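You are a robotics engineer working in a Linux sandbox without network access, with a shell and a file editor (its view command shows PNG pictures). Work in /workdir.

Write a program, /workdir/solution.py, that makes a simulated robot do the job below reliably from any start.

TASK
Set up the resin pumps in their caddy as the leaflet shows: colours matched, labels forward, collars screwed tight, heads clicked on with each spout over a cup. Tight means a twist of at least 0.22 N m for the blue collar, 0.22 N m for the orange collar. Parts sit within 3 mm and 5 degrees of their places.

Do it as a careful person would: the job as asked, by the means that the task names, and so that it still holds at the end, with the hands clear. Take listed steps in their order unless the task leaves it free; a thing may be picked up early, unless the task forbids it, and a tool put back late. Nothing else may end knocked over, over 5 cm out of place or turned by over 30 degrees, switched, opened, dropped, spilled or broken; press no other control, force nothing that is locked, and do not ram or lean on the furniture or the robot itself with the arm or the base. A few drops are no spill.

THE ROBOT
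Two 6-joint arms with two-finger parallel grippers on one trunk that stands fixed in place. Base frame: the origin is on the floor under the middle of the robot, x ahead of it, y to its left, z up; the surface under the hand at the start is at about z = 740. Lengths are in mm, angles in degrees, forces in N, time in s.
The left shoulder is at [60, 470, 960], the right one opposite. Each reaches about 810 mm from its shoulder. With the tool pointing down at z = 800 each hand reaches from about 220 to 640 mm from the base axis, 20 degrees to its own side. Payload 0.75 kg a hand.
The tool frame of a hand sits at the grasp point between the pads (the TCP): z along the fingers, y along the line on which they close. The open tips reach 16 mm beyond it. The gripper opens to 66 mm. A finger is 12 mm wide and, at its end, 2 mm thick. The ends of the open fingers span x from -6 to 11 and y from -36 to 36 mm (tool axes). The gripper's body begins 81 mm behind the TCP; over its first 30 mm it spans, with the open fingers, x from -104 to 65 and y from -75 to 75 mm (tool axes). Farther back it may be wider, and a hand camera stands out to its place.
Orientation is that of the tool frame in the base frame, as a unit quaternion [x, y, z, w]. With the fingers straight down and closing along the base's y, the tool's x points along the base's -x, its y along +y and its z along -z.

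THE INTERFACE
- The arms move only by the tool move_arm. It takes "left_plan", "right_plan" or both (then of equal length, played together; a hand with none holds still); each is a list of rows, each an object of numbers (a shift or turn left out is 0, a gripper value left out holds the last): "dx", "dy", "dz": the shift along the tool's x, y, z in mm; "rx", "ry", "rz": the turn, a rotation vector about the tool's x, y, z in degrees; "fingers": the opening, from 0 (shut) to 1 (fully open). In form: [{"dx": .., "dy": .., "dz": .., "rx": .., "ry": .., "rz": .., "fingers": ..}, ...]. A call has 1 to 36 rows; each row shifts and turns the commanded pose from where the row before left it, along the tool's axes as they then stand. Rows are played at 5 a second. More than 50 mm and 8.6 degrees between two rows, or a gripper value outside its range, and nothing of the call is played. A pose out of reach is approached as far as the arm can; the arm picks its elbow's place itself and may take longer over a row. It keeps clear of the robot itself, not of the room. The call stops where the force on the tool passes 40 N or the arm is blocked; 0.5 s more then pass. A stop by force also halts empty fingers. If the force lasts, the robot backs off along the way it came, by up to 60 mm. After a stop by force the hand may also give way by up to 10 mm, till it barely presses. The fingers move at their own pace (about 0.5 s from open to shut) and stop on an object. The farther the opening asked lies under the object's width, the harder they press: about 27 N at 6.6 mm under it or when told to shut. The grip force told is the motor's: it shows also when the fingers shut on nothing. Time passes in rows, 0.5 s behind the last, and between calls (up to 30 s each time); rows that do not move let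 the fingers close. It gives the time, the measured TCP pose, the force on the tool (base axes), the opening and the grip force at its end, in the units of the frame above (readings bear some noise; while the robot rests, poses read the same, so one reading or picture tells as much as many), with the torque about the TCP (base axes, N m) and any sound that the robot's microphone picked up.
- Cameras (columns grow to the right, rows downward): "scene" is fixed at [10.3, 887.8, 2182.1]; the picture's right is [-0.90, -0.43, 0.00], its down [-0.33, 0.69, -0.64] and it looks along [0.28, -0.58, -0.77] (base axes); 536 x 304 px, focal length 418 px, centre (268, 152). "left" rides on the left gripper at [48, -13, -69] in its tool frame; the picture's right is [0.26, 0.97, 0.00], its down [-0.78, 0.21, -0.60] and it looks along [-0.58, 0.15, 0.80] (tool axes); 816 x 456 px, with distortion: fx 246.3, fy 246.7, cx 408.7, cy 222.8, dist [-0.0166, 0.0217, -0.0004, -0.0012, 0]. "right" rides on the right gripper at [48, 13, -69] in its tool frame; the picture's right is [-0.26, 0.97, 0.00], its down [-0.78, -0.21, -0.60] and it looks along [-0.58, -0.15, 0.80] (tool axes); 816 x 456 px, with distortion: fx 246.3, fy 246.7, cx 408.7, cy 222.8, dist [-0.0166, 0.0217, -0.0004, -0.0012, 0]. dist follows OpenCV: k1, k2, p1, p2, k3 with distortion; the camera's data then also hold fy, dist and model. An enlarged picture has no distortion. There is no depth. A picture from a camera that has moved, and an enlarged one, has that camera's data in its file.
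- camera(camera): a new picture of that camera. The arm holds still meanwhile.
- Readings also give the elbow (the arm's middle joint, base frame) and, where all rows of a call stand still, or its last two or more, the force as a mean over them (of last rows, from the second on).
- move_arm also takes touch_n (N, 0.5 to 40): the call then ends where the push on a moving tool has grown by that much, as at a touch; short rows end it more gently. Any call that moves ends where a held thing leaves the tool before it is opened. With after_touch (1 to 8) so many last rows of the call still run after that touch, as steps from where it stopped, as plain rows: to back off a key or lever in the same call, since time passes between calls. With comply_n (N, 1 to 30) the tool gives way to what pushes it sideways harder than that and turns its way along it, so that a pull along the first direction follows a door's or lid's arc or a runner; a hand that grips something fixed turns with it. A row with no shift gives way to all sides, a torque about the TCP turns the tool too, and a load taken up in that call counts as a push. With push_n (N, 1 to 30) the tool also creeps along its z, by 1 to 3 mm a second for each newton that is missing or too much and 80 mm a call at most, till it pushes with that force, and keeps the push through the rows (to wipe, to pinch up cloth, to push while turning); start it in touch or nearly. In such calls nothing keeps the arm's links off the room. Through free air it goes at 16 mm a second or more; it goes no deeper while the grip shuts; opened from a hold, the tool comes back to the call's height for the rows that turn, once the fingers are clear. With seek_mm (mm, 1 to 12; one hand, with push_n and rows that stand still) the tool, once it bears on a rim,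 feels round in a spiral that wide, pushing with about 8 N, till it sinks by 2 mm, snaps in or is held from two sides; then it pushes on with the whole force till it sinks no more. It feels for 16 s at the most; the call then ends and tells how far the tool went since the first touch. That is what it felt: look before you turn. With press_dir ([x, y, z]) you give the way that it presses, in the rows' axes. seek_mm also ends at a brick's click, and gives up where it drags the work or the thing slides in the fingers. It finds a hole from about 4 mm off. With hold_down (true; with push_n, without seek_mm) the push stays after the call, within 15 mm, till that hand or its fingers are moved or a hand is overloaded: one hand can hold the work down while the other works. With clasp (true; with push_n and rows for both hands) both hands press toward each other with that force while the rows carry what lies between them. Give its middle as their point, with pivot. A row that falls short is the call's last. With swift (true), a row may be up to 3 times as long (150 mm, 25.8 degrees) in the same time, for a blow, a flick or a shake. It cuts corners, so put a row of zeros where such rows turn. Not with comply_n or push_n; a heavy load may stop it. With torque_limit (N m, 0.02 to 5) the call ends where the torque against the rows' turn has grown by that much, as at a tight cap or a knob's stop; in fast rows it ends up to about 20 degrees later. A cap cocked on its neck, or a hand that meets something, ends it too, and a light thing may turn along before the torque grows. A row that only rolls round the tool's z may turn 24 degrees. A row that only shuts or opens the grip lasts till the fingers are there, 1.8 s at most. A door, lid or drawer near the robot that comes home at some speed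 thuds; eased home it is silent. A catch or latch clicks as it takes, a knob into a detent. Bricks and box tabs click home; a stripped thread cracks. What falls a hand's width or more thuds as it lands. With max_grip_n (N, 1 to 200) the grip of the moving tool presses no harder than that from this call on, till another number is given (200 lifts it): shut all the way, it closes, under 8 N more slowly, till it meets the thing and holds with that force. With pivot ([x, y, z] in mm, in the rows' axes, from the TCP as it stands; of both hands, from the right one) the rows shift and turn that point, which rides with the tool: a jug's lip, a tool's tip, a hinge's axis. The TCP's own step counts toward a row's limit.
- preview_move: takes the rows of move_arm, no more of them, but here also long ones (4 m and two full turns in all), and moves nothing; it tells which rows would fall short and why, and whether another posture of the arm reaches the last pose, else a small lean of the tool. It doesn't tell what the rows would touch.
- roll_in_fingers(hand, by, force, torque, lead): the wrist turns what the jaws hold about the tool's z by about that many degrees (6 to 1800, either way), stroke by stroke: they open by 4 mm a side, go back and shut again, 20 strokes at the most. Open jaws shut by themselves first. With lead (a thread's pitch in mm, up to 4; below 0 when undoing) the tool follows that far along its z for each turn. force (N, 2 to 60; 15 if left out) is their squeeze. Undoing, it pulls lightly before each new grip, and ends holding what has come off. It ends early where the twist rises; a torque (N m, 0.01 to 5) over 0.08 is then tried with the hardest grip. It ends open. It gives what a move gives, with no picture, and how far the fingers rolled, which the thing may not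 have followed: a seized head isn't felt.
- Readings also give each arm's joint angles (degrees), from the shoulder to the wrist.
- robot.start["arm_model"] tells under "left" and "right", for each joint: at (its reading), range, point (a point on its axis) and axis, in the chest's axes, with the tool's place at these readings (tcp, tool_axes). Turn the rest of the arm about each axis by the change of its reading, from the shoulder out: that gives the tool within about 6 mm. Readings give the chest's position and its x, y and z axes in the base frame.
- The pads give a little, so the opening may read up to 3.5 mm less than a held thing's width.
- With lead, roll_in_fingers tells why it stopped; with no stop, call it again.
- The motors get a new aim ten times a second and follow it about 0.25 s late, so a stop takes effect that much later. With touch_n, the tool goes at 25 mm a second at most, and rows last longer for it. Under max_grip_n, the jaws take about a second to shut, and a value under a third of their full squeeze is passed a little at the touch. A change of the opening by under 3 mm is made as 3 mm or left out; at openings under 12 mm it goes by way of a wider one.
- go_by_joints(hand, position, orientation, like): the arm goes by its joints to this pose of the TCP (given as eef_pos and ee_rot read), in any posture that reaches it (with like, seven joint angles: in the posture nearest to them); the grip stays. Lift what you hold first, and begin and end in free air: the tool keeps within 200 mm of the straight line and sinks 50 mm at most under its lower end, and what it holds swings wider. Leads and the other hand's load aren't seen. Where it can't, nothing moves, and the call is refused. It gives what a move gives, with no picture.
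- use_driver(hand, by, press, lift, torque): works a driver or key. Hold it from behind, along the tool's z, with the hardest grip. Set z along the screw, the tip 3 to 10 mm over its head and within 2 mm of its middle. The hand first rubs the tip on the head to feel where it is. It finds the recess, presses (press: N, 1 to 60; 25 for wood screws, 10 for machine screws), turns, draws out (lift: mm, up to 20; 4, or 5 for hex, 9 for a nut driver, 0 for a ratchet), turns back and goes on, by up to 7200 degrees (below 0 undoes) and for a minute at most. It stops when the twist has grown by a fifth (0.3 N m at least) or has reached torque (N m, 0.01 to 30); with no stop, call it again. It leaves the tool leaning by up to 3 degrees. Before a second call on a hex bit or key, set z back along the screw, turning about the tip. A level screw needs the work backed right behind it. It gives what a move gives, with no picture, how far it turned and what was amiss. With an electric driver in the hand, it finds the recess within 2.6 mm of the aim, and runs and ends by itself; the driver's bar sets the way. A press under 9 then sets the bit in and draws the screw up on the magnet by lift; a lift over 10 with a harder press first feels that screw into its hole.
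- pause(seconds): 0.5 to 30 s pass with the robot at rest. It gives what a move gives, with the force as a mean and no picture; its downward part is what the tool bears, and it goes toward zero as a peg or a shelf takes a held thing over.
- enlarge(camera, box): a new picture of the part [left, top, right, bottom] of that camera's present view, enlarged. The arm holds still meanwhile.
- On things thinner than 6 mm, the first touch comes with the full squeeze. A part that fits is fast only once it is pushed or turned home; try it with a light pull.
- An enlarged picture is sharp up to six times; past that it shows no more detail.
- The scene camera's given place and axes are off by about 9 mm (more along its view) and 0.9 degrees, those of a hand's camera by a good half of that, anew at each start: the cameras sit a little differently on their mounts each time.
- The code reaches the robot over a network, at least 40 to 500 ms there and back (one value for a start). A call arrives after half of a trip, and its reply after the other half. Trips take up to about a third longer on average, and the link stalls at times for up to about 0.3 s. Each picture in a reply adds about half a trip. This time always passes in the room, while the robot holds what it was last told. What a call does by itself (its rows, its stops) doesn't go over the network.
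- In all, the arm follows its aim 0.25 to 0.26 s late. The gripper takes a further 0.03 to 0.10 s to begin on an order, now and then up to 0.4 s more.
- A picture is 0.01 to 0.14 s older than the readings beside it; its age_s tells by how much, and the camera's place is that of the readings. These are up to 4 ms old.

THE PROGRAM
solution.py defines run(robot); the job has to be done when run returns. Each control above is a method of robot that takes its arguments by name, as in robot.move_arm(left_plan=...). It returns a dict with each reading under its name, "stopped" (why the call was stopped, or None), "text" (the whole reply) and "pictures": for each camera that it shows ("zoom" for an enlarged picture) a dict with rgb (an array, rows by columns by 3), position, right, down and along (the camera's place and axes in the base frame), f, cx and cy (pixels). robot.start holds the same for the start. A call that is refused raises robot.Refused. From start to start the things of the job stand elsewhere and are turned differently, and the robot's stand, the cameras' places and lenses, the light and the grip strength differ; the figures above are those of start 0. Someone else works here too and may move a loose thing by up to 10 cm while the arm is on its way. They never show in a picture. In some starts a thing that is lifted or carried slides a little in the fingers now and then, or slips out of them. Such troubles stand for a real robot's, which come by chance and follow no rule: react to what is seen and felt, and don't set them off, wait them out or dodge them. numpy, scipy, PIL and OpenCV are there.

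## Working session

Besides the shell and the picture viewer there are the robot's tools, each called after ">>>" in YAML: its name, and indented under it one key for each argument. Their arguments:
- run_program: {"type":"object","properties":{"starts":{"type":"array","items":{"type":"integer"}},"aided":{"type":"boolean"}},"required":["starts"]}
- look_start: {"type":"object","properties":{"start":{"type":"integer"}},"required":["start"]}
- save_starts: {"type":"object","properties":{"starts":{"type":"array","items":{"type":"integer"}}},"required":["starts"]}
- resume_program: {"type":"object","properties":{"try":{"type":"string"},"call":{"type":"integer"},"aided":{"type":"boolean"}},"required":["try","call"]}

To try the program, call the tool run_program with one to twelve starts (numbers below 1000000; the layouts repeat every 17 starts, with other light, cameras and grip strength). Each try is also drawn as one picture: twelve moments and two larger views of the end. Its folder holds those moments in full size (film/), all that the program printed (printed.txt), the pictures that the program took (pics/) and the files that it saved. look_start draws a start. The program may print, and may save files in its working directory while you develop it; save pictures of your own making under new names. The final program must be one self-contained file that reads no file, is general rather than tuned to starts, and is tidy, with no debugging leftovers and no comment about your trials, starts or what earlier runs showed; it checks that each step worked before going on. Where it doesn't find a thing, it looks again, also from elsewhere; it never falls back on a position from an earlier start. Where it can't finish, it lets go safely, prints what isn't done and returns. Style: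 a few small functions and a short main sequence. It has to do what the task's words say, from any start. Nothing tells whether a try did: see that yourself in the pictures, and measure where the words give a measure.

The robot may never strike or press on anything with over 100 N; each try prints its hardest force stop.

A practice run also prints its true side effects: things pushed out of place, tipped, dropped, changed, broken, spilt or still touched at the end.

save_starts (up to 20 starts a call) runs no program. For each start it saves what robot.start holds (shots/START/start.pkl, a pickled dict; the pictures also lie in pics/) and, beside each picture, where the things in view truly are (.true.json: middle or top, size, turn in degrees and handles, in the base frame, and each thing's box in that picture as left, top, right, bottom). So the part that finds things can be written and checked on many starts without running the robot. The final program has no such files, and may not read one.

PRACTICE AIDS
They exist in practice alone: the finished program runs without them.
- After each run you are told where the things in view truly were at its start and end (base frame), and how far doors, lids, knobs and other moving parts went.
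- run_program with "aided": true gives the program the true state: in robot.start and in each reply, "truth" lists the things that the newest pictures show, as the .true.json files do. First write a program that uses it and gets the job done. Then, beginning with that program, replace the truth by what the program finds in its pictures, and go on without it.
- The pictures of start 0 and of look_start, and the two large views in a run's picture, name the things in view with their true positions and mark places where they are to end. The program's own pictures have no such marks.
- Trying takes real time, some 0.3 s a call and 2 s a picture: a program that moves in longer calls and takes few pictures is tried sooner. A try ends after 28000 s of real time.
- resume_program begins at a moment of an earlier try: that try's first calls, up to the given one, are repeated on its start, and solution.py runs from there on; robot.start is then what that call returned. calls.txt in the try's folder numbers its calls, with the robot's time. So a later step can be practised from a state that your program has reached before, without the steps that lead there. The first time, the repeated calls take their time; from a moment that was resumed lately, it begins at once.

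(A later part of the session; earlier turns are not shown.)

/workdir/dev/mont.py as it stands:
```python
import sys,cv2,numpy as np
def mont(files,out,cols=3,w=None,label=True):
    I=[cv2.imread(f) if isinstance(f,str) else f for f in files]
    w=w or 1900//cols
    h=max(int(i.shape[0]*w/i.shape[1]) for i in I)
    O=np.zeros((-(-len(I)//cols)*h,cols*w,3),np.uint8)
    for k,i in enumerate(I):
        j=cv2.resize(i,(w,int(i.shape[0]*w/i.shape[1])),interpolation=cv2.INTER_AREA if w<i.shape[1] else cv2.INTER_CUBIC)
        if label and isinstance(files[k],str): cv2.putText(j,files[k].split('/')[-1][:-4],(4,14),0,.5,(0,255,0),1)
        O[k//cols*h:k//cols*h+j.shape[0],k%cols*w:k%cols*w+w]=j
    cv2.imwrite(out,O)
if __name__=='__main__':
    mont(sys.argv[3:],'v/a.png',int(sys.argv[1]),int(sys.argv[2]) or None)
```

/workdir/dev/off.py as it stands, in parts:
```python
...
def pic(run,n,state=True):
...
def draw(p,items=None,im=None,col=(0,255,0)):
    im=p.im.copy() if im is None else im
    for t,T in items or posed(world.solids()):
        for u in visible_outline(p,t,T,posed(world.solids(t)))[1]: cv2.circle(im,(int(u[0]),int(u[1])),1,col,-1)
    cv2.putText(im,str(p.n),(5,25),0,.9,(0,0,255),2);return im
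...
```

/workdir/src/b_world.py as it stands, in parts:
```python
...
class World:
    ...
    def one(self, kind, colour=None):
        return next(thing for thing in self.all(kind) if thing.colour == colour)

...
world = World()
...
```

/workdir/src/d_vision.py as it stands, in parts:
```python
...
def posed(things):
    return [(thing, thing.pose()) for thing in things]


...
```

>>> run_program:
  starts: [8504,8507,8508,8509,8510,8511,8512,8513,8514,8515,8516,8518]
  aided: true

```text
start 8504: the program ran to its end; ended at 1542 s after 786 calls; force stops 0; side effects: none; picture: runs/062_start8504/film.png
truly, at the start (base frame, mm): pump caddy middle [536.0, -50.0, 760.0], turned -10.0 degrees; square resin bottle middle [586.0, 122.0, 812.0], turned 122.0 degrees; blue pump middle [621.0, -330.0, 830.0], turned -85.0 degrees; dosing cup middle [423.0, 140.0, 769.0], turned 19.0 degrees; square hardener bottle middle [529.0, 219.0, 812.0], turned -13.0 degrees; orange pump middle [614.0, -250.0, 830.0], turned -85.0 degrees; dosing cup middle [435.0, 273.0, 769.0], turned -27.0 degrees; blue collar middle [562.0, -188.0, 755.0], turned -146.0 degrees; blue pump head middle [491.0, -297.0, 758.0], turned 94.0 degrees; orange collar middle [420.0, -234.0, 755.0], turned -176.0 degrees; orange pump head middle [519.0, -359.0, 771.0], turned 95.0 degrees; pump board middle [542.0, -296.0, 806.0], turned -85.0 degrees; bottle board middle [512.0, 212.0, 744.0], turned -102.0 degrees
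truly, at the end (base frame, mm): pump caddy middle [327.0, -82.0, 760.0], turned -178.0 degrees; square resin bottle middle [383.0, -108.0, 820.0], turned -179.0 degrees; dosing cup middle [382.0, -46.0, 777.0], turned -35.0 degrees; square hardener bottle middle [274.0, -112.0, 820.0], turned -178.0 degrees; orange pump middle [274.0, -113.0, 842.0], turned -85.0 degrees; dosing cup middle [270.0, -52.0, 777.0], turned -79.0 degrees; blue collar middle [383.0, -108.0, 880.0], turned 146.0 degrees; blue pump head middle [382.0, -81.0, 921.0], turned -177.0 degrees; orange collar middle [274.0, -112.0, 880.0], turned 114.0 degrees; orange pump head middle [273.0, -87.0, 921.0], turned -178.0 degrees; pump board middle [542.0, -297.0, 806.0], turned -85.0 degrees; bottle board middle [512.0, 212.0, 744.0], turned -102.0 degrees
All done.

start 8507: the program ran to its end; ended at 1809 s after 769 calls; force stops 0; side effects: none; picture: runs/062_start8507/film.png
truly, at the start (base frame, mm): pump caddy middle [518.0, -95.0, 760.0], turned -90.0 degrees; square resin bottle middle [618.0, 80.0, 812.0], turned 1.0 degrees; blue pump middle [593.0, -394.0, 830.0], turned -86.0 degrees; dosing cup middle [474.0, 147.0, 769.0], turned -172.0 degrees; square hardener bottle middle [571.0, 215.0, 812.0], turned -114.0 degrees; orange pump middle [588.0, -314.0, 830.0], turned -86.0 degrees; dosing cup middle [457.0, 255.0, 769.0], turned -179.0 degrees; blue collar middle [625.0, -253.0, 753.0], turned -168.0 degrees; blue pump head middle [537.0, -407.0, 758.0], turned 180.0 degrees; orange collar middle [401.0, -379.0, 755.0], turned 128.0 degrees; orange pump head middle [454.0, -493.0, 753.0], turned -16.0 degrees; bottle board middle [538.0, 168.0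, 744.0], turned -91.0 degrees; pump board middle [516.0, -359.0, 806.0], turned -86.0 degrees
truly, at the end (base frame, mm): pump caddy middle [343.0, -88.0, 760.0], turned -179.0 degrees; square resin bottle middle [398.0, -115.0, 820.0], turned -179.0 degrees; blue pump middle [397.0, -117.0, 842.0], turned -168.0 degrees; dosing cup middle [474.0, 147.0, 769.0], turned -172.0 degrees; square hardener bottle middle [288.0, -117.0, 820.0], turned -179.0 degrees; orange pump middle [289.0, -116.0, 842.0], turned -76.0 degrees; dosing cup middle [457.0, 255.0, 769.0], turned -179.0 degrees; blue collar middle [396.0, -117.0, 895.0], turned 113.0 degrees; blue pump head middle [537.0, -407.0, 758.0], turned 180.0 degrees; orange collar middle [401.0, -379.0, 755.0], turned 128.0 degrees; orange pump head middle [454.0, -493.0, 753.0], turned -16.0 degrees; pump board middle [516.0, -359.0, 806.0], turned -86.0 degrees
the blue collar is not where it was
the fingers have missed the blue collar
the fingers have missed the blue collar
the blue collar is not screwed tight
the fingers have missed the blue collar
the fingers have missed the blue collar
Not done: blue collar tight, orange collar tight, blue head clicked on, orange head clicked on, cup under the blue spout, cup under the orange spout, last look

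start 8508: the program ran to its end; ended at 1459 s after 799 calls; force stops 0; side effects: none; picture: runs/062_start8508/film.png
truly, at the start (base frame, mm): pump caddy middle [518.0, -95.0, 760.0], turned -90.0 degrees; square resin bottle middle [599.0, 62.0, 812.0], turned 75.0 degrees; blue pump middle [587.0, -401.0, 830.0], turned -91.0 degrees; dosing cup middle [472.0, 66.0, 769.0], turned -104.0 degrees; square hardener bottle middle [531.0, 345.0, 768.0], turned -89.0 degrees; orange pump middle [589.0, -321.0, 830.0], turned -91.0 degrees; dosing cup middle [371.0, 257.0, 756.0], turned -96.0 degrees; blue collar middle [406.0, -361.0, 757.0], turned -135.0 degrees; blue pump head middle [514.0, -355.0, 768.0], turned -118.0 degrees; orange collar middle [465.0, -261.0, 757.0], turned 126.0 degrees; orange pump head middle [427.0, -524.0, 752.0], turned 102.0 degrees; pump board middle [513.0, -360.0, 806.0], turned -91.0 degrees; bottle board middle [518.0, 150.0, 744.0], turned -90.0 degrees
truly, at the end (base frame, mm): pump caddy middle [330.0, -77.0, 760.0], turned -175.0 degrees; square resin bottle middle [387.0, -100.0, 820.0], turned -177.0 degrees; blue pump middle [387.0, -100.0, 842.0], turned -57.0 degrees; dosing cup middle [384.0, -39.0, 777.0], turned -169.0 degrees; square hardener bottle middle [277.0, -109.0, 820.0], turned -176.0 degrees; dosing cup middle [271.0, -47.0, 777.0], turned 26.0 degrees; blue collar middle [387.0, -100.0, 880.0], turned 162.0 degrees; blue pump head middle [384.0, -74.0, 921.0], turned -173.0 degrees; orange collar middle [277.0, -109.0, 880.0], turned 146.0 degrees; orange pump head middle [275.0, -84.0, 921.0], turned -177.0 degrees; pump board middle [513.0, -360.0, 806.0], turned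 -91.0 degrees
the fingers did not get hold of the blue collar
All done.

start 8509: the program ran to its end; ended at 1340 s after 763 calls; force stops 0; side effects: none; picture: runs/062_start8509/film.png
truly, at the start (base frame, mm): pump caddy middle [584.0, -39.0, 760.0], turned 20.0 degrees; square resin bottle middle [550.0, 172.0, 812.0], turned 172.0 degrees; blue pump middle [632.0, -344.0, 830.0], turned -97.0 degrees; dosing cup middle [442.0, 242.0, 756.0], turned 117.0 degrees; square hardener bottle middle [651.0, 312.0, 809.0], turned -133.0 degrees; orange pump middle [641.0, -265.0, 830.0], turned -97.0 degrees; dosing cup middle [523.0, 307.0, 769.0], turned -54.0 degrees; blue collar middle [466.0, -394.0, 754.0], turned -111.0 degrees; blue pump head middle [535.0, -278.0, 771.0], turned 83.0 degrees; orange collar middle [462.0, -236.0, 757.0], turned 99.0 degrees; orange pump head middle [500.0, -330.0, 758.0], turned -127.0 degrees; pump board middle [562.0, -296.0, 806.0], turned -97.0 degrees; bottle board middle [584.0, 201.0, 744.0], turned -100.0 degrees
truly, at the end (base frame, mm): pump caddy middle [342.0, -76.0, 760.0], turned -180.0 degrees; square resin bottle middle [398.0, -104.0, 820.0], turned -180.0 degrees; blue pump middle [398.0, -104.0, 842.0], turned -90.0 degrees; dosing cup middle [399.0, -42.0, 777.0], turned -112.0 degrees; square hardener bottle middle [288.0, -104.0, 820.0], turned 179.0 degrees; dosing cup middle [288.0, -44.0, 777.0], turned -162.0 degrees; blue collar middle [398.0, -104.0, 880.0], turned 72.0 degrees; blue pump head middle [397.0, -78.0, 921.0], turned -178.0 degrees; orange collar middle [288.0, -104.0, 880.0], turned -8.0 degrees; orange pump head middle [287.0, -77.0, 921.0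], turned -180.0 degrees; pump board middle [560.0, -313.0, 806.0], turned -91.0 degrees
All done.

start 8510: the program ran to its end; ended at 1453 s after 820 calls; force stops 0; side effects: none; picture: runs/062_start8510/film.png
truly, at the start (base frame, mm): pump caddy middle [547.0, -99.0, 760.0], turned -93.0 degrees; square resin bottle middle [470.0, 165.0, 812.0], turned -145.0 degrees; blue pump middle [589.0, -403.0, 830.0], turned -86.0 degrees; dosing cup middle [405.0, 74.0, 769.0], turned 103.0 degrees; square hardener bottle middle [552.0, 252.0, 812.0], turned 139.0 degrees; orange pump middle [584.0, -323.0, 830.0], turned -86.0 degrees; dosing cup middle [438.0, 281.0, 756.0], turned -168.0 degrees; blue collar middle [619.0, -269.0, 754.0], turned -168.0 degrees; blue pump head middle [412.0, -385.0, 758.0], turned 19.0 degrees; orange collar middle [399.0, -290.0, 757.0], turned 70.0 degrees; orange pump head middle [558.0, -497.0, 753.0], turned 20.0 degrees; bottle board middle [501.0, 157.0, 744.0], turned -80.0 degrees; pump board middle [512.0, -368.0, 806.0], turned -86.0 degrees
truly, at the end (base frame, mm): pump caddy middle [335.0, -83.0, 760.0], turned 176.0 degrees; square resin bottle middle [388.0, -115.0, 820.0], turned 175.0 degrees; dosing cup middle [394.0, -52.0, 777.0], turned 80.0 degrees; square hardener bottle middle [279.0, -108.0, 820.0], turned 176.0 degrees; dosing cup middle [283.0, -44.0, 777.0], turned 48.0 degrees; blue collar middle [388.0, -115.0, 880.0], turned 17.0 degrees; blue pump head middle [389.0, -88.0, 921.0], turned 178.0 degrees; orange collar middle [279.0, -108.0, 880.0], turned 71.0 degrees; orange pump head middle [281.0, -82.0, 921.0], turned 176.0 degrees; pump board middle [511.0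, -369.0, 806.0], turned -86.0 degrees
the caddy is not where it was
All done.

start 8511: the program ran to its end; ended at 1432 s after 731 calls; force stops 0; side effects: none; picture: runs/062_start8511/film.png
truly, at the start (base frame, mm): pump caddy middle [570.0, -106.0, 760.0], turned -90.0 degrees; square resin bottle middle [579.0, 102.0, 812.0], turned -85.0 degrees; blue pump middle [595.0, -378.0, 830.0], turned -85.0 degrees; dosing cup middle [474.0, 111.0, 769.0], turned -56.0 degrees; square hardener bottle middle [495.0, 236.0, 812.0], turned 156.0 degrees; orange pump middle [588.0, -298.0, 830.0], turned -85.0 degrees; dosing cup middle [415.0, 212.0, 769.0], turned -12.0 degrees; blue collar middle [402.0, -257.0, 754.0], turned -13.0 degrees; blue pump head middle [368.0, -458.0, 752.0], turned -138.0 degrees; orange collar middle [602.0, -443.0, 755.0], turned 12.0 degrees; orange pump head middle [515.0, -401.0, 769.0], turned -64.0 degrees; pump board middle [516.0, -344.0, 806.0], turned -85.0 degrees; bottle board middle [507.0, 137.0, 744.0], turned -94.0 degrees; leaflet middle [762.0, -18.0, 873.0], turned -89.0 degrees
truly, at the end (base frame, mm): pump caddy middle [317.0, -69.0, 760.0], turned -180.0 degrees; square resin bottle middle [372.0, -96.0, 820.0], turned 180.0 degrees; dosing cup middle [372.0, -37.0, 777.0], turned -135.0 degrees; square hardener bottle middle [262.0, -97.0, 820.0], turned 179.0 degrees; dosing cup middle [263.0, -35.0, 777.0], turned -54.0 degrees; blue collar middle [372.0, -96.0, 880.0], turned -96.0 degrees; blue pump head middle [373.0, -70.0, 921.0], turned 179.0 degrees; orange collar middle [262.0, -97.0, 880.0], turned 20.0 degrees; orange pump head middle [261.0, -71.0, 921.0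], turned -179.0 degrees; pump board middle [516.0, -344.0, 806.0], turned -85.0 degrees
All done.

start 8512: the program ran to its end; ended at 1319 s after 740 calls; force stops 0; side effects: none; picture: runs/062_start8512/film.png
truly, at the start (base frame, mm): pump caddy middle [535.0, -36.0, 760.0], turned -26.0 degrees; square resin bottle middle [582.0, 136.0, 812.0], turned -72.0 degrees; blue pump middle [616.0, -315.0, 830.0], turned -90.0 degrees; dosing cup middle [378.0, 155.0, 756.0], turned 98.0 degrees; square hardener bottle middle [642.0, 384.0, 768.0], turned -25.0 degrees; orange pump middle [616.0, -235.0, 830.0], turned -90.0 degrees; dosing cup middle [500.0, 252.0, 769.0], turned 73.0 degrees; blue collar middle [551.0, -210.0, 757.0], turned -90.0 degrees; blue pump head middle [512.0, -260.0, 771.0], turned 90.0 degrees; orange collar middle [460.0, -204.0, 757.0], turned -122.0 degrees; orange pump head middle [525.0, -361.0, 753.0], turned 148.0 degrees; pump board middle [541.0, -275.0, 806.0], turned -90.0 degrees; bottle board middle [518.0, 200.0, 744.0], turned -90.0 degrees
truly, at the end (base frame, mm): pump caddy middle [319.0, -81.0, 760.0], turned -179.0 degrees; square resin bottle middle [375.0, -109.0, 820.0], turned -179.0 degrees; dosing cup middle [373.0, -47.0, 777.0], turned -177.0 degrees; square hardener bottle middle [265.0, -110.0, 820.0], turned 180.0 degrees; dosing cup middle [265.0, -48.0, 777.0], turned 1.0 degrees; blue collar middle [375.0, -109.0, 880.0], turned 138.0 degrees; blue pump head middle [375.0, -82.0, 921.0], turned 179.0 degrees; orange collar middle [265.0, -110.0, 880.0], turned 143.0 degrees; orange pump head middle [265.0, -83.0, 921.0], turned 179.0 degrees; pump board middle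 [538.0, -286.0, 806.0], turned -87.0 degrees; bottle board middle [518.0, 200.0, 744.0], turned -90.0 degrees
All done.

start 8513: the program ran to its end; ended at 1437 s after 783 calls; force stops 0; side effects: none; picture: runs/062_start8513/film.png
truly, at the start (base frame, mm): pump caddy middle [541.0, -92.0, 760.0], turned -98.0 degrees; square resin bottle middle [488.0, 94.0, 812.0], turned 40.0 degrees; blue pump middle [595.0, -388.0, 830.0], turned -89.0 degrees; dosing cup middle [541.0, 197.0, 769.0], turned -46.0 degrees; square hardener bottle middle [626.0, 258.0, 812.0], turned 126.0 degrees; orange pump middle [593.0, -308.0, 830.0], turned -89.0 degrees; dosing cup middle [390.0, 258.0, 756.0], turned -87.0 degrees; blue collar middle [399.0, -403.0, 754.0], turned 63.0 degrees; blue pump head middle [477.0, -346.0, 758.0], turned 170.0 degrees; orange collar middle [454.0, -263.0, 757.0], turned 99.0 degrees; orange pump head middle [561.0, -456.0, 755.0], turned 54.0 degrees; bottle board middle [539.0, 168.0, 744.0], turned -85.0 degrees; pump board middle [519.0, -350.0, 806.0], turned -89.0 degrees
truly, at the end (base frame, mm): pump caddy middle [331.0, -87.0, 760.0], turned -175.0 degrees; square resin bottle middle [389.0, -110.0, 820.0], turned -175.0 degrees; dosing cup middle [382.0, -49.0, 777.0], turned -61.0 degrees; square hardener bottle middle [279.0, -121.0, 820.0], turned -175.0 degrees; dosing cup middle [275.0, -60.0, 777.0], turned 19.0 degrees; blue collar middle [389.0, -110.0, 880.0], turned 154.0 degrees; blue pump head middle [387.0, -84.0, 921.0], turned -176.0 degrees; orange collar middle [279.0, -121.0, 880.0], turned -152.0 degrees; orange pump head middle [276.0, -95.0, 921.0], turned -174.0 degrees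; pump board middle [519.0, -350.0, 806.0], turned -89.0 degrees
the orange cup cannot be set down as it is held
All done.

start 8514: the program ran to its end; ended at 1566 s after 857 calls; force stops 0; side effects: none; picture: runs/062_start8514/film.png
truly, at the start (base frame, mm): pump caddy middle [564.0, -98.0, 760.0], turned -110.0 degrees; square resin bottle middle [593.0, 119.0, 812.0], turned -13.0 degrees; blue pump middle [605.0, -387.0, 830.0], turned -81.0 degrees; dosing cup middle [407.0, 82.0, 769.0], turned -62.0 degrees; square hardener bottle middle [604.0, 245.0, 812.0], turned 53.0 degrees; orange pump middle [593.0, -308.0, 830.0], turned -81.0 degrees; dosing cup middle [499.0, 251.0, 769.0], turned 75.0 degrees; blue collar middle [544.0, -366.0, 757.0], turned 169.0 degrees; blue pump head middle [619.0, -442.0, 753.0], turned 125.0 degrees; orange collar middle [456.0, -304.0, 757.0], turned -81.0 degrees; orange pump head middle [463.0, -448.0, 758.0], turned -112.0 degrees; bottle board middle [505.0, 155.0, 744.0], turned -88.0 degrees; pump board middle [525.0, -359.0, 806.0], turned -81.0 degrees
truly, at the end (base frame, mm): pump caddy middle [335.0, -89.0, 760.0], turned 176.0 degrees; square resin bottle middle [389.0, -120.0, 820.0], turned 176.0 degrees; dosing cup middle [392.0, -57.0, 777.0], turned -103.0 degrees; square hardener bottle middle [279.0, -113.0, 820.0], turned 175.0 degrees; dosing cup middle [282.0, -52.0, 777.0], turned 24.0 degrees; blue collar middle [389.0, -120.0, 880.0], turned 139.0 degrees; blue pump head middle [390.0, -93.0, 921.0], turned 177.0 degrees; orange collar middle [279.0, -113.0, 880.0], turned 144.0 degrees; orange pump head middle [280.0, -87.0, 921.0], turned 177.0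 degrees; pump board middle [523.0, -359.0, 806.0], turned -82.0 degrees
All done.

start 8515: the program ran to its end; ended at 1598 s after 781 calls; force stops 0; side effects: none; picture: runs/062_start8515/film.png
truly, at the start (base frame, mm): pump caddy middle [517.0, -94.0, 760.0], turned -91.0 degrees; square resin bottle middle [668.0, 106.0, 791.0], turned -91.0 degrees; blue pump middle [603.0, -383.0, 830.0], turned -90.0 degrees; dosing cup middle [484.0, 243.0, 769.0], turned -18.0 degrees; square hardener bottle middle [614.0, 188.0, 812.0], turned -86.0 degrees; orange pump middle [602.0, -303.0, 830.0], turned -90.0 degrees; dosing cup middle [531.0, 63.0, 769.0], turned -89.0 degrees; blue collar middle [635.0, -234.0, 753.0], turned -159.0 degrees; blue pump head middle [357.0, -311.0, 752.0], turned 144.0 degrees; orange collar middle [592.0, -436.0, 757.0], turned 109.0 degrees; orange pump head middle [505.0, -456.0, 752.0], turned 31.0 degrees; bottle board middle [505.0, 146.0, 744.0], turned -88.0 degrees; pump board middle [528.0, -343.0, 806.0], turned -90.0 degrees
truly, at the end (base frame, mm): pump caddy middle [345.0, -90.0, 760.0], turned 178.0 degrees; square resin bottle middle [399.0, -120.0, 820.0], turned 178.0 degrees; dosing cup middle [292.0, -56.0, 777.0], turned -62.0 degrees; square hardener bottle middle [289.0, -116.0, 820.0], turned 177.0 degrees; orange pump middle [290.0, -116.0, 842.0], turned -65.0 degrees; dosing cup middle [403.0, -59.0, 777.0], turned -177.0 degrees; blue collar middle [399.0, -120.0, 880.0], turned -10.0 degrees; blue pump head middle [401.0, -95.0, 921.0], turned 178.0 degrees; orange collar middle [289.0, -116.0, 880.0], turned 162.0 degrees; orange pump head middle [291.0, -90.0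, 921.0], turned 177.0 degrees; pump board middle [527.0, -349.0, 806.0], turned -88.0 degrees
the blue head is not where it was
All done.

start 8516: the program ran to its end; ended at 1404 s after 778 calls; force stops 0; side effects: none; picture: runs/062_start8516/film.png
truly, at the start (base frame, mm): pump caddy middle [503.0, -78.0, 760.0], turned 170.0 degrees; square resin bottle middle [496.0, 193.0, 812.0], turned -126.0 degrees; blue pump middle [624.0, -394.0, 830.0], turned -92.0 degrees; dosing cup middle [516.0, 83.0, 769.0], turned -123.0 degrees; square hardener bottle middle [590.0, 239.0, 812.0], turned -140.0 degrees; orange pump middle [626.0, -314.0, 830.0], turned -92.0 degrees; dosing cup middle [384.0, 135.0, 756.0], turned -75.0 degrees; blue collar middle [559.0, -343.0, 757.0], turned -42.0 degrees; blue pump head middle [391.0, -250.0, 752.0], turned -18.0 degrees; orange collar middle [432.0, -375.0, 754.0], turned -140.0 degrees; orange pump head middle [510.0, -446.0, 754.0], turned 43.0 degrees; bottle board middle [524.0, 152.0, 744.0], turned -92.0 degrees; pump board middle [550.0, -352.0, 806.0], turned -92.0 degrees
truly, at the end (base frame, mm): pump caddy middle [325.0, -67.0, 760.0], turned 178.0 degrees; square resin bottle middle [379.0, -97.0, 820.0], turned 179.0 degrees; dosing cup middle [272.0, -32.0, 777.0], turned -153.0 degrees; square hardener bottle middle [269.0, -93.0, 820.0], turned 177.0 degrees; dosing cup middle [384.0, -36.0, 777.0], turned -43.0 degrees; blue collar middle [379.0, -97.0, 880.0], turned -66.0 degrees; blue pump head middle [380.0, -71.0, 920.0], turned 177.0 degrees; orange collar middle [269.0, -93.0, 880.0], turned -4.0 degrees; orange pump head middle [271.0, -67.0, 921.0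], turned 176.0 degrees; pump board middle [550.0, -352.0, 806.0], turned -92.0 degrees
All done.

start 8518: the program ran to its end; ended at 1758 s after 903 calls; force stops 0; side effects: none; picture: runs/062_start8518/film.png
truly, at the start (base frame, mm): pump caddy middle [535.0, -86.0, 760.0], turned -87.0 degrees; square resin bottle middle [691.0, 128.0, 768.0], turned -94.0 degrees; blue pump middle [540.0, -423.0, 830.0], turned -98.0 degrees; dosing cup middle [372.0, 95.0, 756.0], turned 79.0 degrees; square hardener bottle middle [417.0, 208.0, 812.0], turned 36.0 degrees; orange pump middle [551.0, -344.0, 830.0], turned -98.0 degrees; dosing cup middle [494.0, 193.0, 769.0], turned 168.0 degrees; blue collar middle [495.0, -413.0, 757.0], turned -9.0 degrees; blue pump head middle [327.0, -396.0, 753.0], turned -77.0 degrees; orange collar middle [400.0, -319.0, 757.0], turned 132.0 degrees; orange pump head middle [398.0, -522.0, 752.0], turned -107.0 degrees; pump board middle [471.0, -373.0, 806.0], turned -98.0 degrees; bottle board middle [516.0, 150.0, 744.0], turned -91.0 degrees
truly, at the end (base frame, mm): pump caddy middle [357.0, -97.0, 760.0], turned 177.0 degrees; square resin bottle middle [411.0, -128.0, 820.0], turned 177.0 degrees; dosing cup middle [413.0, -67.0, 777.0], turned 133.0 degrees; square hardener bottle middle [301.0, -123.0, 820.0], turned 176.0 degrees; orange pump middle [301.0, -122.0, 842.0], turned -63.0 degrees; dosing cup middle [302.0, -60.0, 777.0], turned 136.0 degrees; blue collar middle [411.0, -128.0, 880.0], turned -44.0 degrees; blue pump head middle [412.0, -101.0, 921.0], turned 178.0 degrees; orange collar middle [301.0, -123.0, 880.0], turned -168.0 degrees; orange pump head middle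 [302.0, -96.0, 921.0], turned 178.0 degrees; pump board middle [471.0, -374.0, 806.0], turned -98.0 degrees
the right arm was stopped: stopped in row 13 (right hand): the held thing left the tool; the commanded pose is now the measured one
All done.
```

```bash
cd /workdir && dev/brief 062
```

```text
062_start8504 w638; [339] replan blue collar  8; [339] replan blue collar  0; calls 786 drags 2
062_start8507 w691; [183] again orange bottle  8; [233] replan blue bottle  8; [365] replan blue collar  8; [365] replan blue collar  0; [365] replan blue collar  -4; [365] >> draw_out blue collar; [385] again blue collar  -4; [392] replan blue collar  8; [395] !! pick_up the blue collar is not where it was; [497] !! tighten the fingers have missed the blue collar; [650] !! tighten the blue collar is not screwed tight; [702] !! tighten the fingers have missed the blue collar; calls 769 drags 1
062_start8508 w694; [140] replan orange bottle  8; [223] replan blue bottle  8; [409] !! tighten the fingers did not get hold of the blue collar; calls 799 drags 1
062_start8509 w635; calls 762 drags 2
062_start8510 w689; [84] STOP  arm was blocked; the commanded pose is now the measured one; [93] !! drag_caddy the caddy is not where it was; [337] replan blue collar  8; [337] replan blue collar  0; [337] replan blue collar  -4; [337] >> draw_out blue collar; [353] again blue collar  -4; [362] replan blue collar  8; [662] again orange head  8; calls 816 drags 3
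062_start8511 w691; calls 730 drags 2
062_start8512 w630; calls 738 drags 1
062_start8513 w692; [141] replan blue bottle  8; [699] !! set_down the orange cup cannot be set down as it is held; calls 782 drags 1
062_start8514 w688; [82] LEFT; [160] replan blue bottle  8; [245] replan bottle  8; [278] replan orange bottle  8; calls 856 drags 2
062_start8515 w686; [91] STOP  arm was blocked; the commanded pose is now the measured one; [111] STOP  arm was blocked; the commanded pose is now the measured one; [344] replan blue collar  8; [344] replan blue collar  0; [519] !! pick_up the blue head is not where it was; calls 780 drags 2
062_start8516 w688; [581] heard: pop; calls 778 drags 1
062_start8518 w689; [105] STOP  arm was blocked; the commanded pose is now the measured one; [174] replan bottle  8; [204] replan orange bottle  8; [277] LEFT; [277] !! set_down the right arm was stopped: stopped in row 13 (right hand): the held thing left the tool; the commanded pose is now the measured one; [277] LEFT; [277] !! install the right arm was stopped: stopped in row 13 (right hand): the held thing left the tool; the commanded pose is now the measured one; [277] LEFT; calls 901 drags 1
```

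```bash
cd /workdir && W=170 dev/lg 062_start8507 392 530 | cut -c1-150 | head -230
```

```text
[392] PIC 125 right f 813
[392] blue collar q 0.62 seen 1.00 chi 2 [-1.7 -3.3 0.2] tilt 17/180 yaw -3/-137
[392] SITS blue collar [205.7 -139.5 17.6 0. ]
[392] >> plan_transfer blue collar 8
[392] << plan 6.7 right w35.7 h75 lean20 at[-0.9 -3.3 19.4] None [396.3 -116.3 880.2] cpu 5.4
[392] >> pick_up blue collar 
[393] right 27 [581.8, -191.6, 806.3] F [-12.7, -6.1, 2.2] w 56.0 
[394] right 3 [586.8, -193.0, 804.5] F [-15.7, -8.5, 1.6] w 56.0 
[395] PIC 126 right f 850
[395] blue collar q 0.75 seen 1.00 chi 0 [-2.4 -1.8 2.3] tilt 0/180 yaw -4/-137
[395] << refit 1
[395] !! pick_up the blue collar is not where it was
[395] !! install the blue collar is not where it was
[395] >> recover
[395] >> locate caddy 1
[396] right 16 [293.8, -59.6, 929.0] F [-4.5, -9.9, -1.3] w 66.0 
[397] PIC 127 right f 476
[397] caddy q 0.93 seen 0.55 chi 2 [-2.6 -1.3 -0. ] tilt 0/0 yaw -179/-179
[397] >> install blue collar blue
[397] >> locate blue collar 1
[398] right 16 [564.0, -179.2, 812.6] F [-7.2, -4.1, 1.3] w 66.0 
[399] PIC 128 right f 837
[399] blue collar q 0.77 seen 1.00 chi 0 [-2.7 -1.9 1.7] tilt 0/180 yaw -4/-137
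[399] SITS blue collar [203.9 -138.3 0.4 0. ]
[399] >> plan_transfer blue collar 8
[399] << plan 6.5 right w35.7 h165 lean-20 at[-3.3 0.9 19.4] None [396.3 -116.3 880.2] cpu 5.0
[399] >> pick_up blue collar 
[400] right 9 [567.8, -178.8, 807.0] F [1.2, -0.1, 1.9] w 56.0 
[401] right 3 [568.8, -180.4, 805.7] F [0.1, 1.4, 1.0] w 56.0 
[402] PIC 129 right f 807
[402] blue collar q 0.82 seen 1.00 chi 0 [-2.6 -1.8 1.7] tilt 0/180 yaw -4/-137
[403] right 5 [575.9, -184.4, 785.6] F [-10.7, -6.1, 3.1] w 56.0 
[404] PIC 130 right f 718
[404] blue collar q 0.80 seen 1.00 chi 0 [-2.7 -1.8 1.7] tilt 0/180 yaw -4/-137
[405] right 5 [585.3, -185.8, 763.8] F [-3.4, -1.6, 1.9] w 56.0 
[406] right 3 [583.6, -188.6, 762.3] F [-0.5, 0.0, 2.0] w 56.0 
[406] fine [0.3 1.2 0.2] z 761.1
[407] right 3 [582.9, -187.2, 759.5] F [1.5, 1.0, 1.0] w 56.0 
[407] fine [0.8 0.1 2.4] z 758.3
[408] right 3 [584.2, -188.4, 759.7] F [-5.4, -3.5, 1.9] w 56.0 
[409] right 2 {'max_grip_n': 200} [585.2, -187.4, 759.5] F [5.7, 5.2, 2.5] w 34.8 
[410] right 9 [584.0, -188.0, 800.4] F [0.5, 1.0, -5.0] w 34.8 
[411] PIC 131 right f 551
[411] blue collar q 0.77 seen 1.00 chi 1 [-2.9 -1.8 2.1] tilt 1/180 yaw -4/-137
[411] >> set_down right 
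[412] right 16 [394.5, -108.3, 950.1] F [-7.4, -10.3, -2.0] w 34.8 
[413] PIC 132 right f 540
[413] blue collar q 0.74 seen 1.00 chi 0 [-2.6 -1.5 3.2] tilt 2/179 yaw -57/170
[413] >> call_watcher right 
[414] left 36 [402.2, -41.6, 885.1] F [-6.9, 5.5, 4.0] w 66.0 
[415] left 1 [401.9, -41.5, 884.6] F [-6.4, 6.0, 4.2] w 66.0 
[416] PIC 133 right f 540
[416] blue collar q 0.76 seen 1.00 chi 0 [-1.9 -1.9 3.4] tilt 2/179 yaw -57/169
[417] PIC 134 left f 644
[417] blue collar q 0.94 seen 0.50 chi 3 [-2.1 -1.8 2.4] tilt 1/179 yaw -58/169
[417] blue bottle q 0.98 seen 0.31 chi 1 [-2.8 -0.9 -0.3] tilt 0/0 yaw -89/-179
[417] blue pump q 0.89 seen 0.45 chi 13 [-3.2 -3.2 0.2] tilt 1/0 yaw -58/-56
[417] SITS vague blue collar [0.1 0.6 0. ]
[418] PIC 135 right f 540
[418] blue collar q 0.76 seen 1.00 chi 0 [-1.8 -2. 2.4] tilt 1/179 yaw -58/169
[419] PIC 136 left f 636
[419] blue collar q 0.97 seen 0.47 chi 1 [-1.8 -2. 2.3] tilt 1/179 yaw -58/169
[419] blue bottle q 0.98 seen 0.31 chi 2 [-2.5 -1.7 -0.3] tilt 0/0 yaw -89/-179
[419] blue bottle q 0.93 seen 0.12 chi 17 [-2.5 -2.1 -0.3] tilt 0/0 yaw -89/-179
[419] blue pump q 0.94 seen 0.46 chi 3 [-3.2 -3.6 -0.4] tilt 0/0 yaw -58/-56
[420] right 5 [398.7, -112.5, 929.7] F [2.4, 2.3, 2.3] w 34.8 
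[421] right 4 [397.9, -111.0, 933.3] F [9.6, 11.3, 0.4] w 34.8 
[422] PIC 137 right f 543
[422] blue collar q 0.75 seen 1.00 chi 1 [-2.3 -2.5 2. ] tilt 0/179 yaw -58/169
[423] PIC 138 left f 686
[423] blue collar q 0.71 seen 0.75 chi 2 [-2.3 -2.5 1.5] tilt 1/179 yaw -58/169
[423] blue bottle q 0.97 seen 0.30 chi 7 [-2.5 -2.2 -0.4] tilt 0/0 yaw -89/-179
[423] blue bottle q 0.91 seen 0.10 chi 4 [-2.5 -2.2 -0.4] tilt 0/0 yaw -89/-179
[423] blue pump q 0.96 seen 0.37 chi 5 [-3. -3.8 -0.3] tilt 0/0 yaw -58/-56
[424] right 6 [396.8, -111.6, 918.6] F [-3.4, -4.7, 6.6] w 34.8 
[425] right 3 [398.6, -109.1, 917.1] F [-2.6, -3.7, 1.3] w 34.8 
[426] PIC 139 right f 543
[426] blue collar q 0.77 seen 1.00 chi 1 [-2.6 -2.3 1.6] tilt 0/179 yaw -58/169
[427] PIC 140 left f 993
[427] blue collar q 0.68 seen 0.54 chi 0 [-2.6 -0.9 1.3] tilt 5/179 yaw -56/169
[427] << refit 1
[427] blue bottle q 0.70 seen 0.38 chi 5 [-2.5 -2.2 -0.4] tilt 0/0 yaw -89/-179
[427] blue pump q 0.79 seen 0.16 chi 16 [-3.7 -3. -0.1] tilt 0/0 yaw -58/-56
[427] blue bottle q 0.92 seen 0.11 chi 2 [-2.3 -2.1 -0.4] tilt 0/0 yaw -89/-179
[427] blue pump q 0.87 seen 0.23 chi 19 [-3.5 -3. -0.1] tilt 0/0 yaw -58/-56
[427] fine [-0.7 -2.2 -3. ] z 894.6
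[428] right 3 [396.7, -111.3, 906.0] F [-5.8, -8.8, -1.2] w 34.8 
[428] fine [0.9 -0.4 -3. ] z 887.6
[429] right 3 [397.5, -111.2, 904.6] F [-7.7, -11.2, 0.5] w 34.8 
[429] fine [0.3 -0.4 -3. ] z 886.2
[430] right 3 [398.1, -110.5, 904.5] F [-4.8, -7.9, 4.6] w 34.8 
[430] fine [-0. -0. -3.] z 886.1
[431] right 3 [398.4, -110.3, 904.4] F [-6.9, -9.2, 7.2] w 34.8 
[431] >> wiggle right 
[432] right 31 [399.4, -109.7, 904.4] F [-0.8, -0.4, 9.7] w 34.8 
[432] fine [-0. -0. -3.] z 886.0
[433] right 3 [399.6, -109.4, 904.4] F [-1.3, -2.6, 11.0] w 34.8 
[434] right 4 [399.9, -108.7, 904.3] F [3.8, 7.1, 7.5] w 34.8 
[434] << ease_down 5.6
[435] left 36 [501.3, 426.7, 1106.7] F [8.5, 0.8, 2.4] w 66.0 
[436] left 14 [267.8, 484.3, 997.7] F [5.6, 2.7, 1.5] w 66.0 
[436] >> let_go right 54.8
[437] right 2 [400.0, -108.4, 904.2] F [1.3, 2.3, 0.3] w 54.8 
[438] right 6 [393.0, -96.9, 945.0] F [-9.0, -12.2, -3.1] w 54.8 
[438] >> locate blue collar 1
[439] right 12 [375.6, -89.4, 954.0] F [5.5, 9.1, 0.2] w 65.8 
[440] PIC 141 right f 825
[440] blue collar q 0.83 seen 0.93 chi 14 [-3.3 -1.2 0.3] tilt 0/180 yaw -58/168
[440] SITS blue collar [1.2 6.1 0.3 0. ]
[440] >> tighten blue collar
[441] right 20 [401.1, -112.6, 948.6] F [9.4, 10.2, 1.4] w 55.8 
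[442] PIC 142 right f 831
[442] blue collar q 0.81 seen 0.93 chi 2 [-3.3 -1.4 0.7] tilt 0/180 yaw -58/168
[443] right 6 [400.5, -113.2, 928.7] F [2.1, 0.9, 2.9] w 55.8 
[444] PIC 143 right f 747
[444] blue collar q 0.80 seen 0.94 chi 0 [-3.3 -1.4 0.7] tilt 0/180 yaw -58/168
[445] right 5 [401.6, -113.1, 903.8] F [1.4, 1.0, 3.4] w 55.8 
[446] right 2 {'max_grip_n': 200} [401.2, -112.6, 902.6] F [4.6, 4.4, 6.1] w 34.8 
[447] right 2 [401.2, -112.6, 902.7] F [1.1, 0.4, -0.1] w 55.8 
[448] right 19 [400.2, -112.7, 900.4] F [-5.0, -4.9, -0.6] w 55.8 
[449] right 2 [400.0, -113.1, 900.4] F [-4.6, -4.9, 0.5] w 34.0 
[450] right 36 {'torque_limit': 0.15} [400.0, -111.2, 900.3] F [-0.7, -1.2, 2.8] w 34.0 
[450] ROLL 268 0.15 None
[451] right 2 [400.2, -110.6, 900.3] F [-0.4, -0.1, 2.2] w 56.0 
[452] right 36 [399.4, -110.7, 898.1] F [1.1, 3.0, 1.0] w 56.0 
[453] right 4 [402.5, -113.4, 904.1] F [8.8, 9.3, 0.8] w 56.0 
[454] right 5 [400.8, -113.6, 899.1] F [-0.4, -1.8, 2.6] w 56.0 
[455] right 2 [399.7, -114.3, 898.5] F [-1.9, -3.0, 2.7] w 34.0 
[456] right 36 {'torque_limit': 0.15} [399.0, -111.2, 898.7] F [-3.4, -2.7, 2.7] w 34.0 
[456] ROLL 268 0.15 None
[457] right 2 [399.1, -111.1, 898.8] F [0.4, 0.3, 0.2] w 56.0 
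[458] right 36 [399.2, -111.9, 895.4] F [0.6, 1.7, 2.2] w 56.0 
[459] right 4 [403.0, -115.1, 899.9] F [6.2, 8.1, -1.0] w 56.0 
[460] right 3 [400.9, -112.4, 899.0] F [8.5, 7.7, -0.3] w 56.0 
[461] right 2 [400.8, -112.4, 899.1] F [5.6, 5.3, -1.1] w 34.0 
[462] right 36 {'torque_limit': 0.15} [398.8, -111.3, 898.7] F [-3.4, -3.3, 3.8] w 34.0 
[462] ROLL 268 0.15 None
[463] right 2 [398.8, -111.1, 898.7] F [0.0, -0.1, 0.1] w 56.0 
[464] right 36 [397.4, -113.1, 894.0] F [-3.3, -2.3, -0.5] w 56.0 
[465] right 3 [401.7, -112.7, 896.3] F [-6.8, -4.7, -1.6] w 56.0 
[465] fine [-1.2 -0.1 -0.9] z 896.3
[466] right 3 [401.7, -112.7, 896.5] F [-2.5, -3.4, -1.5] w 56.0 
[466] fine [-1.2 -0.1 -1. ] z 896.5
[467] right 3 [400.5, -113.8, 897.1] F [-6.5, -6.2, -1.6] w 56.0 
[468] right 2 [400.6, -113.4, 898.0] F [-8.2, -6.6, 0.6] w 34.0 
[469] right 36 {'torque_limit': 0.15} [401.3, -110.7, 897.7] F [-3.1, -2.5, 0.8] w 34.0 
[469] ROLL 268 0.15 None
[470] right 2 [402.0, -109.7, 897.9] F [1.6, 3.1, 0.9] w 56.0 
[471] right 36 [401.8, -111.2, 897.8] F [-1.2, -0.3, 2.2] w 56.0 
[472] right 4 [400.8, -115.0, 889.9] F [-0.8, -1.7, 1.2] w 56.0 
[473] right 3 [399.1, -113.7, 893.0] F [-6.7, -7.4, -1.5] w 56.0 
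[473] fine [0.9 0.7 -0.1] z 893.1
[474] right 3 [401.0, -111.8, 893.3] F [-0.9, -0.8, 1.2] w 56.0 
[474] fine [-0.6 -0.8 -0.2] z 893.3
[475] right 3 [400.0, -112.1, 893.2] F [-2.5, -3.7, 0.1] w 56.0 
[476] right 2 [399.9, -113.0, 893.3] F [-2.8, -4.4, 0.0] w 33.2 
[477] right 36 {'torque_limit': 0.15} [400.2, -110.3, 893.1] F [1.3, 0.7, 0.6] w 33.2 
[477] ROLL 268 0.15 None
[478] right 2 [399.8, -110.2, 893.0] F [-2.4, -2.2, 0.0] w 56.2 
[479] right 36 [400.4, -109.9, 892.8] F [2.6, 2.6, 1.5] w 56.2 
[480] right 3 [399.7, -113.4, 888.6] F [1.5, 3.1, 2.3] w 56.2 
[481] right 4 [400.2, -114.1, 891.1] F [8.8, 9.8, -1.5] w 56.2 
[481] fine [0. 1. -0.3] z 891.1
[482] right 3 [399.3, -113.5, 891.3] F [5.6, 6.1, -1.4] w 56.2 
[483] right 2 [399.4, -113.5, 891.4] F [5.1, 7.1, -0.3] w 32.5 
[484] right 36 {'torque_limit': 0.15} [399.8, -113.4, 890.6] F [1.5, 2.5, 6.7] w 32.5 
[484] ROLL 268 0.15 None
[485] right 2 [399.8, -113.3, 890.6] F [0.8, 1.1, 0.7] w 55.5 
[486] right 36 [399.9, -114.6, 887.7] F [-1.6, -2.0, 0.6] w 55.5 
[486] fine [0.3 1.4 0.6] z 887.8
[487] right 3 [400.6, -113.3, 887.8] F [2.4, 2.0, 1.9] w 55.5 
[488] right 2 [400.3, -113.1, 887.7] F [-1.3, -0.3, 2.4] w 32.0 
[489] right 36 {'torque_limit': 0.15} [400.2, -112.5, 887.4] F [2.9, 2.0, 4.5] w 32.0 
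[489] ROLL 268 0.15 None
[490] right 2 [400.1, -112.4, 887.5] F [0.6, 0.9, 0.5] w 56.0 
[491] right 36 [398.9, -113.8, 886.1] F [-4.2, -3.3, -0.3] w 56.0 
[491] fine [1.1 0.7 0.2] z 886.2
[492] right 3 [399.8, -114.4, 886.1] F [-5.8, -6.3, 0.7] w 56.0 
[492] fine [0.3 1.2 0.2] z 886.2
[493] right 3 [401.7, -112.3, 886.2] F [-1.1, -0.1, -0.1] w 56.0 
[493] fine [-1.2 -0.5 0.2] z 886.2
[494] right 3 [401.4, -112.1, 886.2] F [0.4, 2.3, 0.7] w 56.0 
[495] right 2 [400.8, -111.9, 886.0] F [1.7, 3.0, 1.8] w 31.5 
[495] >> let_go right 55.7
[496] right 2 [400.3, -111.7, 885.9] F [2.4, 1.8, 1.1] w 55.5 
[497] right 6 [399.2, -113.6, 929.5] F [0.2, -0.7, -4.4] w 55.5 
[497] !! tighten the fingers have missed the blue collar
[497] >> recover
[497] >> locate caddy 1
[498] right 8 [303.6, -38.6, 934.5] F [-4.9, -12.2, -2.4] w 65.5 
[499] PIC 144 right f 447
[499] caddy q 0.93 seen 0.62 chi 2 [-2.8 -1.2 0. ] tilt 0/0 yaw -179/-179
[499] >> install blue collar blue
[499] >> locate blue collar 1
[500] right 5 [379.4, -94.4, 944.3] F [-7.3, -12.0, -1.6] w 65.5 
[501] PIC 145 right f 844
[501] blue collar q 0.86 seen 0.94 chi 0 [-2.7 -1.2 1.9] tilt 1/180 yaw -1/86
[501] << refit 1
[501] SITS blue collar [1.7 7.5 0.8 0. ]
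[501] >> plan_transfer blue collar 8
[501] << plan 2.0 right w35.7 h315 lean-50 at[0. 0. 10.] None [397.7 -117. 880.6] cpu 0.2
[501] >> pick_up blue collar 
[502] right 35 [423.9, -134.4, 925.9] F [-10.7, -4.9, -0.6] w 55.5 
[503] PIC 146 right f 789
[503] blue collar q 0.80 seen 0.94 chi 2 [-2.6 -1.9 2. ] tilt 1/180 yaw -1/86
[504] right 5 [414.3, -128.4, 910.4] F [12.5, 5.8, -2.4] w 55.5 
[505] PIC 147 right f 687
[505] blue collar q 0.80 seen 0.93 chi 1 [-2.6 -1.8 2. ] tilt 1/180 yaw -1/86
[506] right 3 [413.9, -127.2, 912.1] F [4.3, 1.3, -4.4] w 55.5 
[507] right 6 [400.7, -112.6, 899.7] F [2.4, 0.9, 3.0] w 55.5 
[508] right 3 [399.9, -113.3, 897.0] F [0.7, 1.2, 2.6] w 55.5 
[509] right 2 {'max_grip_n': 200} [399.2, -114.1, 896.5] F [-1.9, 0.7, 3.2] w 33.5 
[510] right 8 [398.9, -114.6, 934.4] F [-0.3, -0.6, -4.7] w 33.5 
[511] PIC 148 right f 528
[511] blue collar q 0.76 seen 1.00 chi 0 [-1.9 -1.7 3. ] tilt 3/178 yaw -1/86
[511] >> set_down right 
[512] right 6 [401.0, -114.0, 943.4] F [-8.6, -4.0, -0.3] w 33.5 
[513] PIC 149 right f 518
[513] blue collar q 0.72 seen 1.00 chi 0 [-2.3 -1.7 2.6] tilt 0/178 yaw -13/74
[513] >> call_watcher right 
[514] left 22 [382.7, -41.1, 907.1] F [-5.6, 5.8, 2.7] w 66.0 
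[515] PIC 150 right f 518
[515] blue collar q 0.73 seen 1.00 chi 0 [-2.4 -1.5 3.1] tilt 0/178 yaw -14/74
[516] PIC 151 left f 622
[516] blue collar q 0.89 seen 0.69 chi 8 [-2.8 -0.7 3. ] tilt 1/178 yaw -13/74
[516] blue bottle q 0.97 seen 0.37 chi 3 [-3.2 -0.5 -0.3] tilt 0/0 yaw -89/-179
[516] blue bottle q 0.76 seen 0.27 chi 20 [-2.5 -1.6 -0.1] tilt 0/0 yaw -89/-179
[516] blue pump q 0.89 seen 0.39 chi 28 [-2.9 -0.1 0.3] tilt 0/0 yaw -58/-87
[516] SITS vague blue collar [-0.2 0.4 0. ]
[517] right 3 [397.9, -113.7, 945.5] F [-5.8, -3.5, 0.4] w 33.5 
```

```bash
cd /workdir && W=170 dev/lg 062_start8507 360 392 | cut -c1-150 | grep -v fine; grep "blue collar q" runs/062_start8507/log.txt | head -5; cd dev; cat > x4.py <<'P'
from off import *
ims=[]
for n in (121,122,123,124,125,126,128,131,134):
    p=pic('062_start8507',n); b=world.one('collar','blue')
    ims.append(draw(p,posed([b])))
cv2.imwrite('/workdir/v/a.png',np.vstack([np.hstack([cv2.resize(i,(440,246)) for i in ims[k:k+3]]) for k in (0,3,6)]))
P
python3 x4.py
```

```text
[360] right 2 [285.8, -113.1, 908.4] F [0.3, -4.1, 0.5] w 24.8 
[361] right 6 [254.7, -94.9, 935.2] F [0.1, -1.5, -5.0] w 24.8 
[361] >> locate orange pump 1
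[362] right 5 [229.7, -83.0, 950.3] F [-0.8, -0.5, -4.5] w 66.0 
[363] PIC 121 right f 978
[363] orange pump q 0.98 seen 0.69 chi 0 [-1.7 -2. -0.5] tilt 0/0 yaw -75/-76
[363] SITS orange pump [1.4 -0.3 0.5 -0. ]
[363] >> install blue collar blue
[363] >> locate blue collar 1
[364] right 17 [593.5, -218.9, 806.1] F [-10.4, -8.2, 2.5] w 66.0 
[365] PIC 122 right f 844
[365] blue collar q 0.95 seen 1.00 chi 1 [-3.5 -0.6 1.9] tilt 16/16 yaw -7/-168
[365] SITS blue collar [262.9 -133.6 16.4 0. ]
[365] >> plan_transfer blue collar 8
[365] << plan none
[365] >> plan_transfer blue collar 0
[365] << plan none
[365] >> plan_transfer blue collar -4
[365] << plan none
[365] >> draw_out blue collar
[366] right 34 [593.8, -219.3, 812.5] F [-10.3, -8.5, 2.1] w 5.0 
[367] right 4 [593.9, -224.2, 806.2] F [2.6, 2.5, 2.7] w 5.0 
[368] right 5 [594.2, -224.9, 808.2] F [6.8, 5.4, -5.1] w 5.0 
[369] PIC 123 right f 825
[369] blue collar q 0.98 seen 0.96 chi 0 [-3.4 -0.7 1.8] tilt 16/16 yaw -7/-168
[370] right 5 [603.1, -232.7, 794.5] F [-11.2, -7.6, 3.0] w 5.0 
[371] PIC 124 right f 762
[371] blue collar q 0.98 seen 0.86 chi 0 [-3.4 -0.7 1.8] tilt 16/16 yaw -7/-168
[372] right 4 [615.3, -243.6, 785.5] F [-10.4, -5.4, 3.1] w 5.0 
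[373] right 3 [615.6, -243.9, 783.1] F [-7.3, -4.9, 3.0] w 5.0 
[374] right 3 [616.0, -244.2, 781.2] F [-5.2, -3.9, 3.5] w 5.0 
[375] right 3 [615.6, -243.3, 778.7] F [-1.9, -0.6, 2.4] w 5.0 
[376] right 3 [615.5, -243.4, 778.2] F [-5.8, -3.1, 5.4] w 4.8 
[377] right 3 [617.2, -244.5, 777.5] F [-7.7, -3.9, 6.1] w 4.5 
[378] right 3 [616.3, -244.9, 774.3] F [-8.3, -5.4, 6.7] w 4.5 
[379] right 3 [616.4, -244.6, 774.1] F [-3.5, -2.5, 7.1] w 4.5 
[380] right 3 [616.4, -244.5, 774.2] F [-4.3, -1.6, 6.5] w 4.5 
[381] right 3 [616.3, -244.4, 773.9] F [-5.6, -4.2, 9.9] w 4.2 
[382] right 3 [616.3, -244.1, 774.0] F [-8.9, -6.3, 7.5] w 4.2 
[383] right 3 [616.5, -244.0, 773.8] F [-9.3, -6.4, 11.3] w 4.2 
[384] right 3 [616.8, -243.9, 773.7] F [-6.2, -3.2, 13.2] w 4.5 
[385] right 4 [617.1, -243.6, 773.7] F [2.8, 2.4, 6.9] w 4.5 
[385] << ease_down 5.7
[386] right 3 [618.2, -242.9, 773.4] F [0.3, 1.6, 11.8] w 4.8 
[387] right 12 [578.0, -181.7, 762.3] F [-2.5, 0.7, 2.3] w 5.0 
[388] right 6 [573.5, -180.4, 770.8] F [12.2, 11.6, -5.4] w 5.0 
[388] >> let_go right 0
[389] right 2 [573.1, -180.9, 770.6] F [11.6, 10.9, -5.9] w 0.0 
[390] right 6 [556.1, -164.5, 806.3] F [9.6, 10.0, -3.9] w 0.0 
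[390] >> locate blue collar 1
[391] right 6 [570.5, -198.7, 823.8] F [12.2, 8.2, -3.2] w 66.0 
[392] PIC 125 right f 813
[392] blue collar q 0.62 seen 1.00 chi 2 [-1.7 -3.3 0.2] tilt 17/180 yaw -3/-137
[392] SITS blue collar [205.7 -139.5 17.6 0. ]
[392] >> plan_transfer blue collar 8
[392] << plan 6.7 right w35.7 h75 lean20 at[-0.9 -3.3 19.4] None [396.3 -116.3 880.2] cpu 5.4
[392] >> pick_up blue collar 
[42 t81]   fused blue collar q 0.99 seen 1.00 chi 0 err [-1.9 -1.9 -0.3] tilt 15/16 yaw -2/-168
[42 t81]   fused blue collar q 0.99 seen 1.00 chi 0 err [-2.  -1.8 -0. ] tilt 15/16 yaw -4/-168
[62 t126]   fused blue collar q 0.95 seen 1.00 chi 2 err [-3.4 -0.2  1.8] tilt 16/16 yaw -7/-168
[101 t199]   fused blue collar q 0.95 seen 1.00 chi 0 err [-3.1 -0.7  1.6] tilt 16/16 yaw -7/-168
[365 t613]   fused blue collar q 0.95 seen 1.00 chi 1 err [-3.5 -0.6  1.9] tilt 16/16 yaw -7/-168
```

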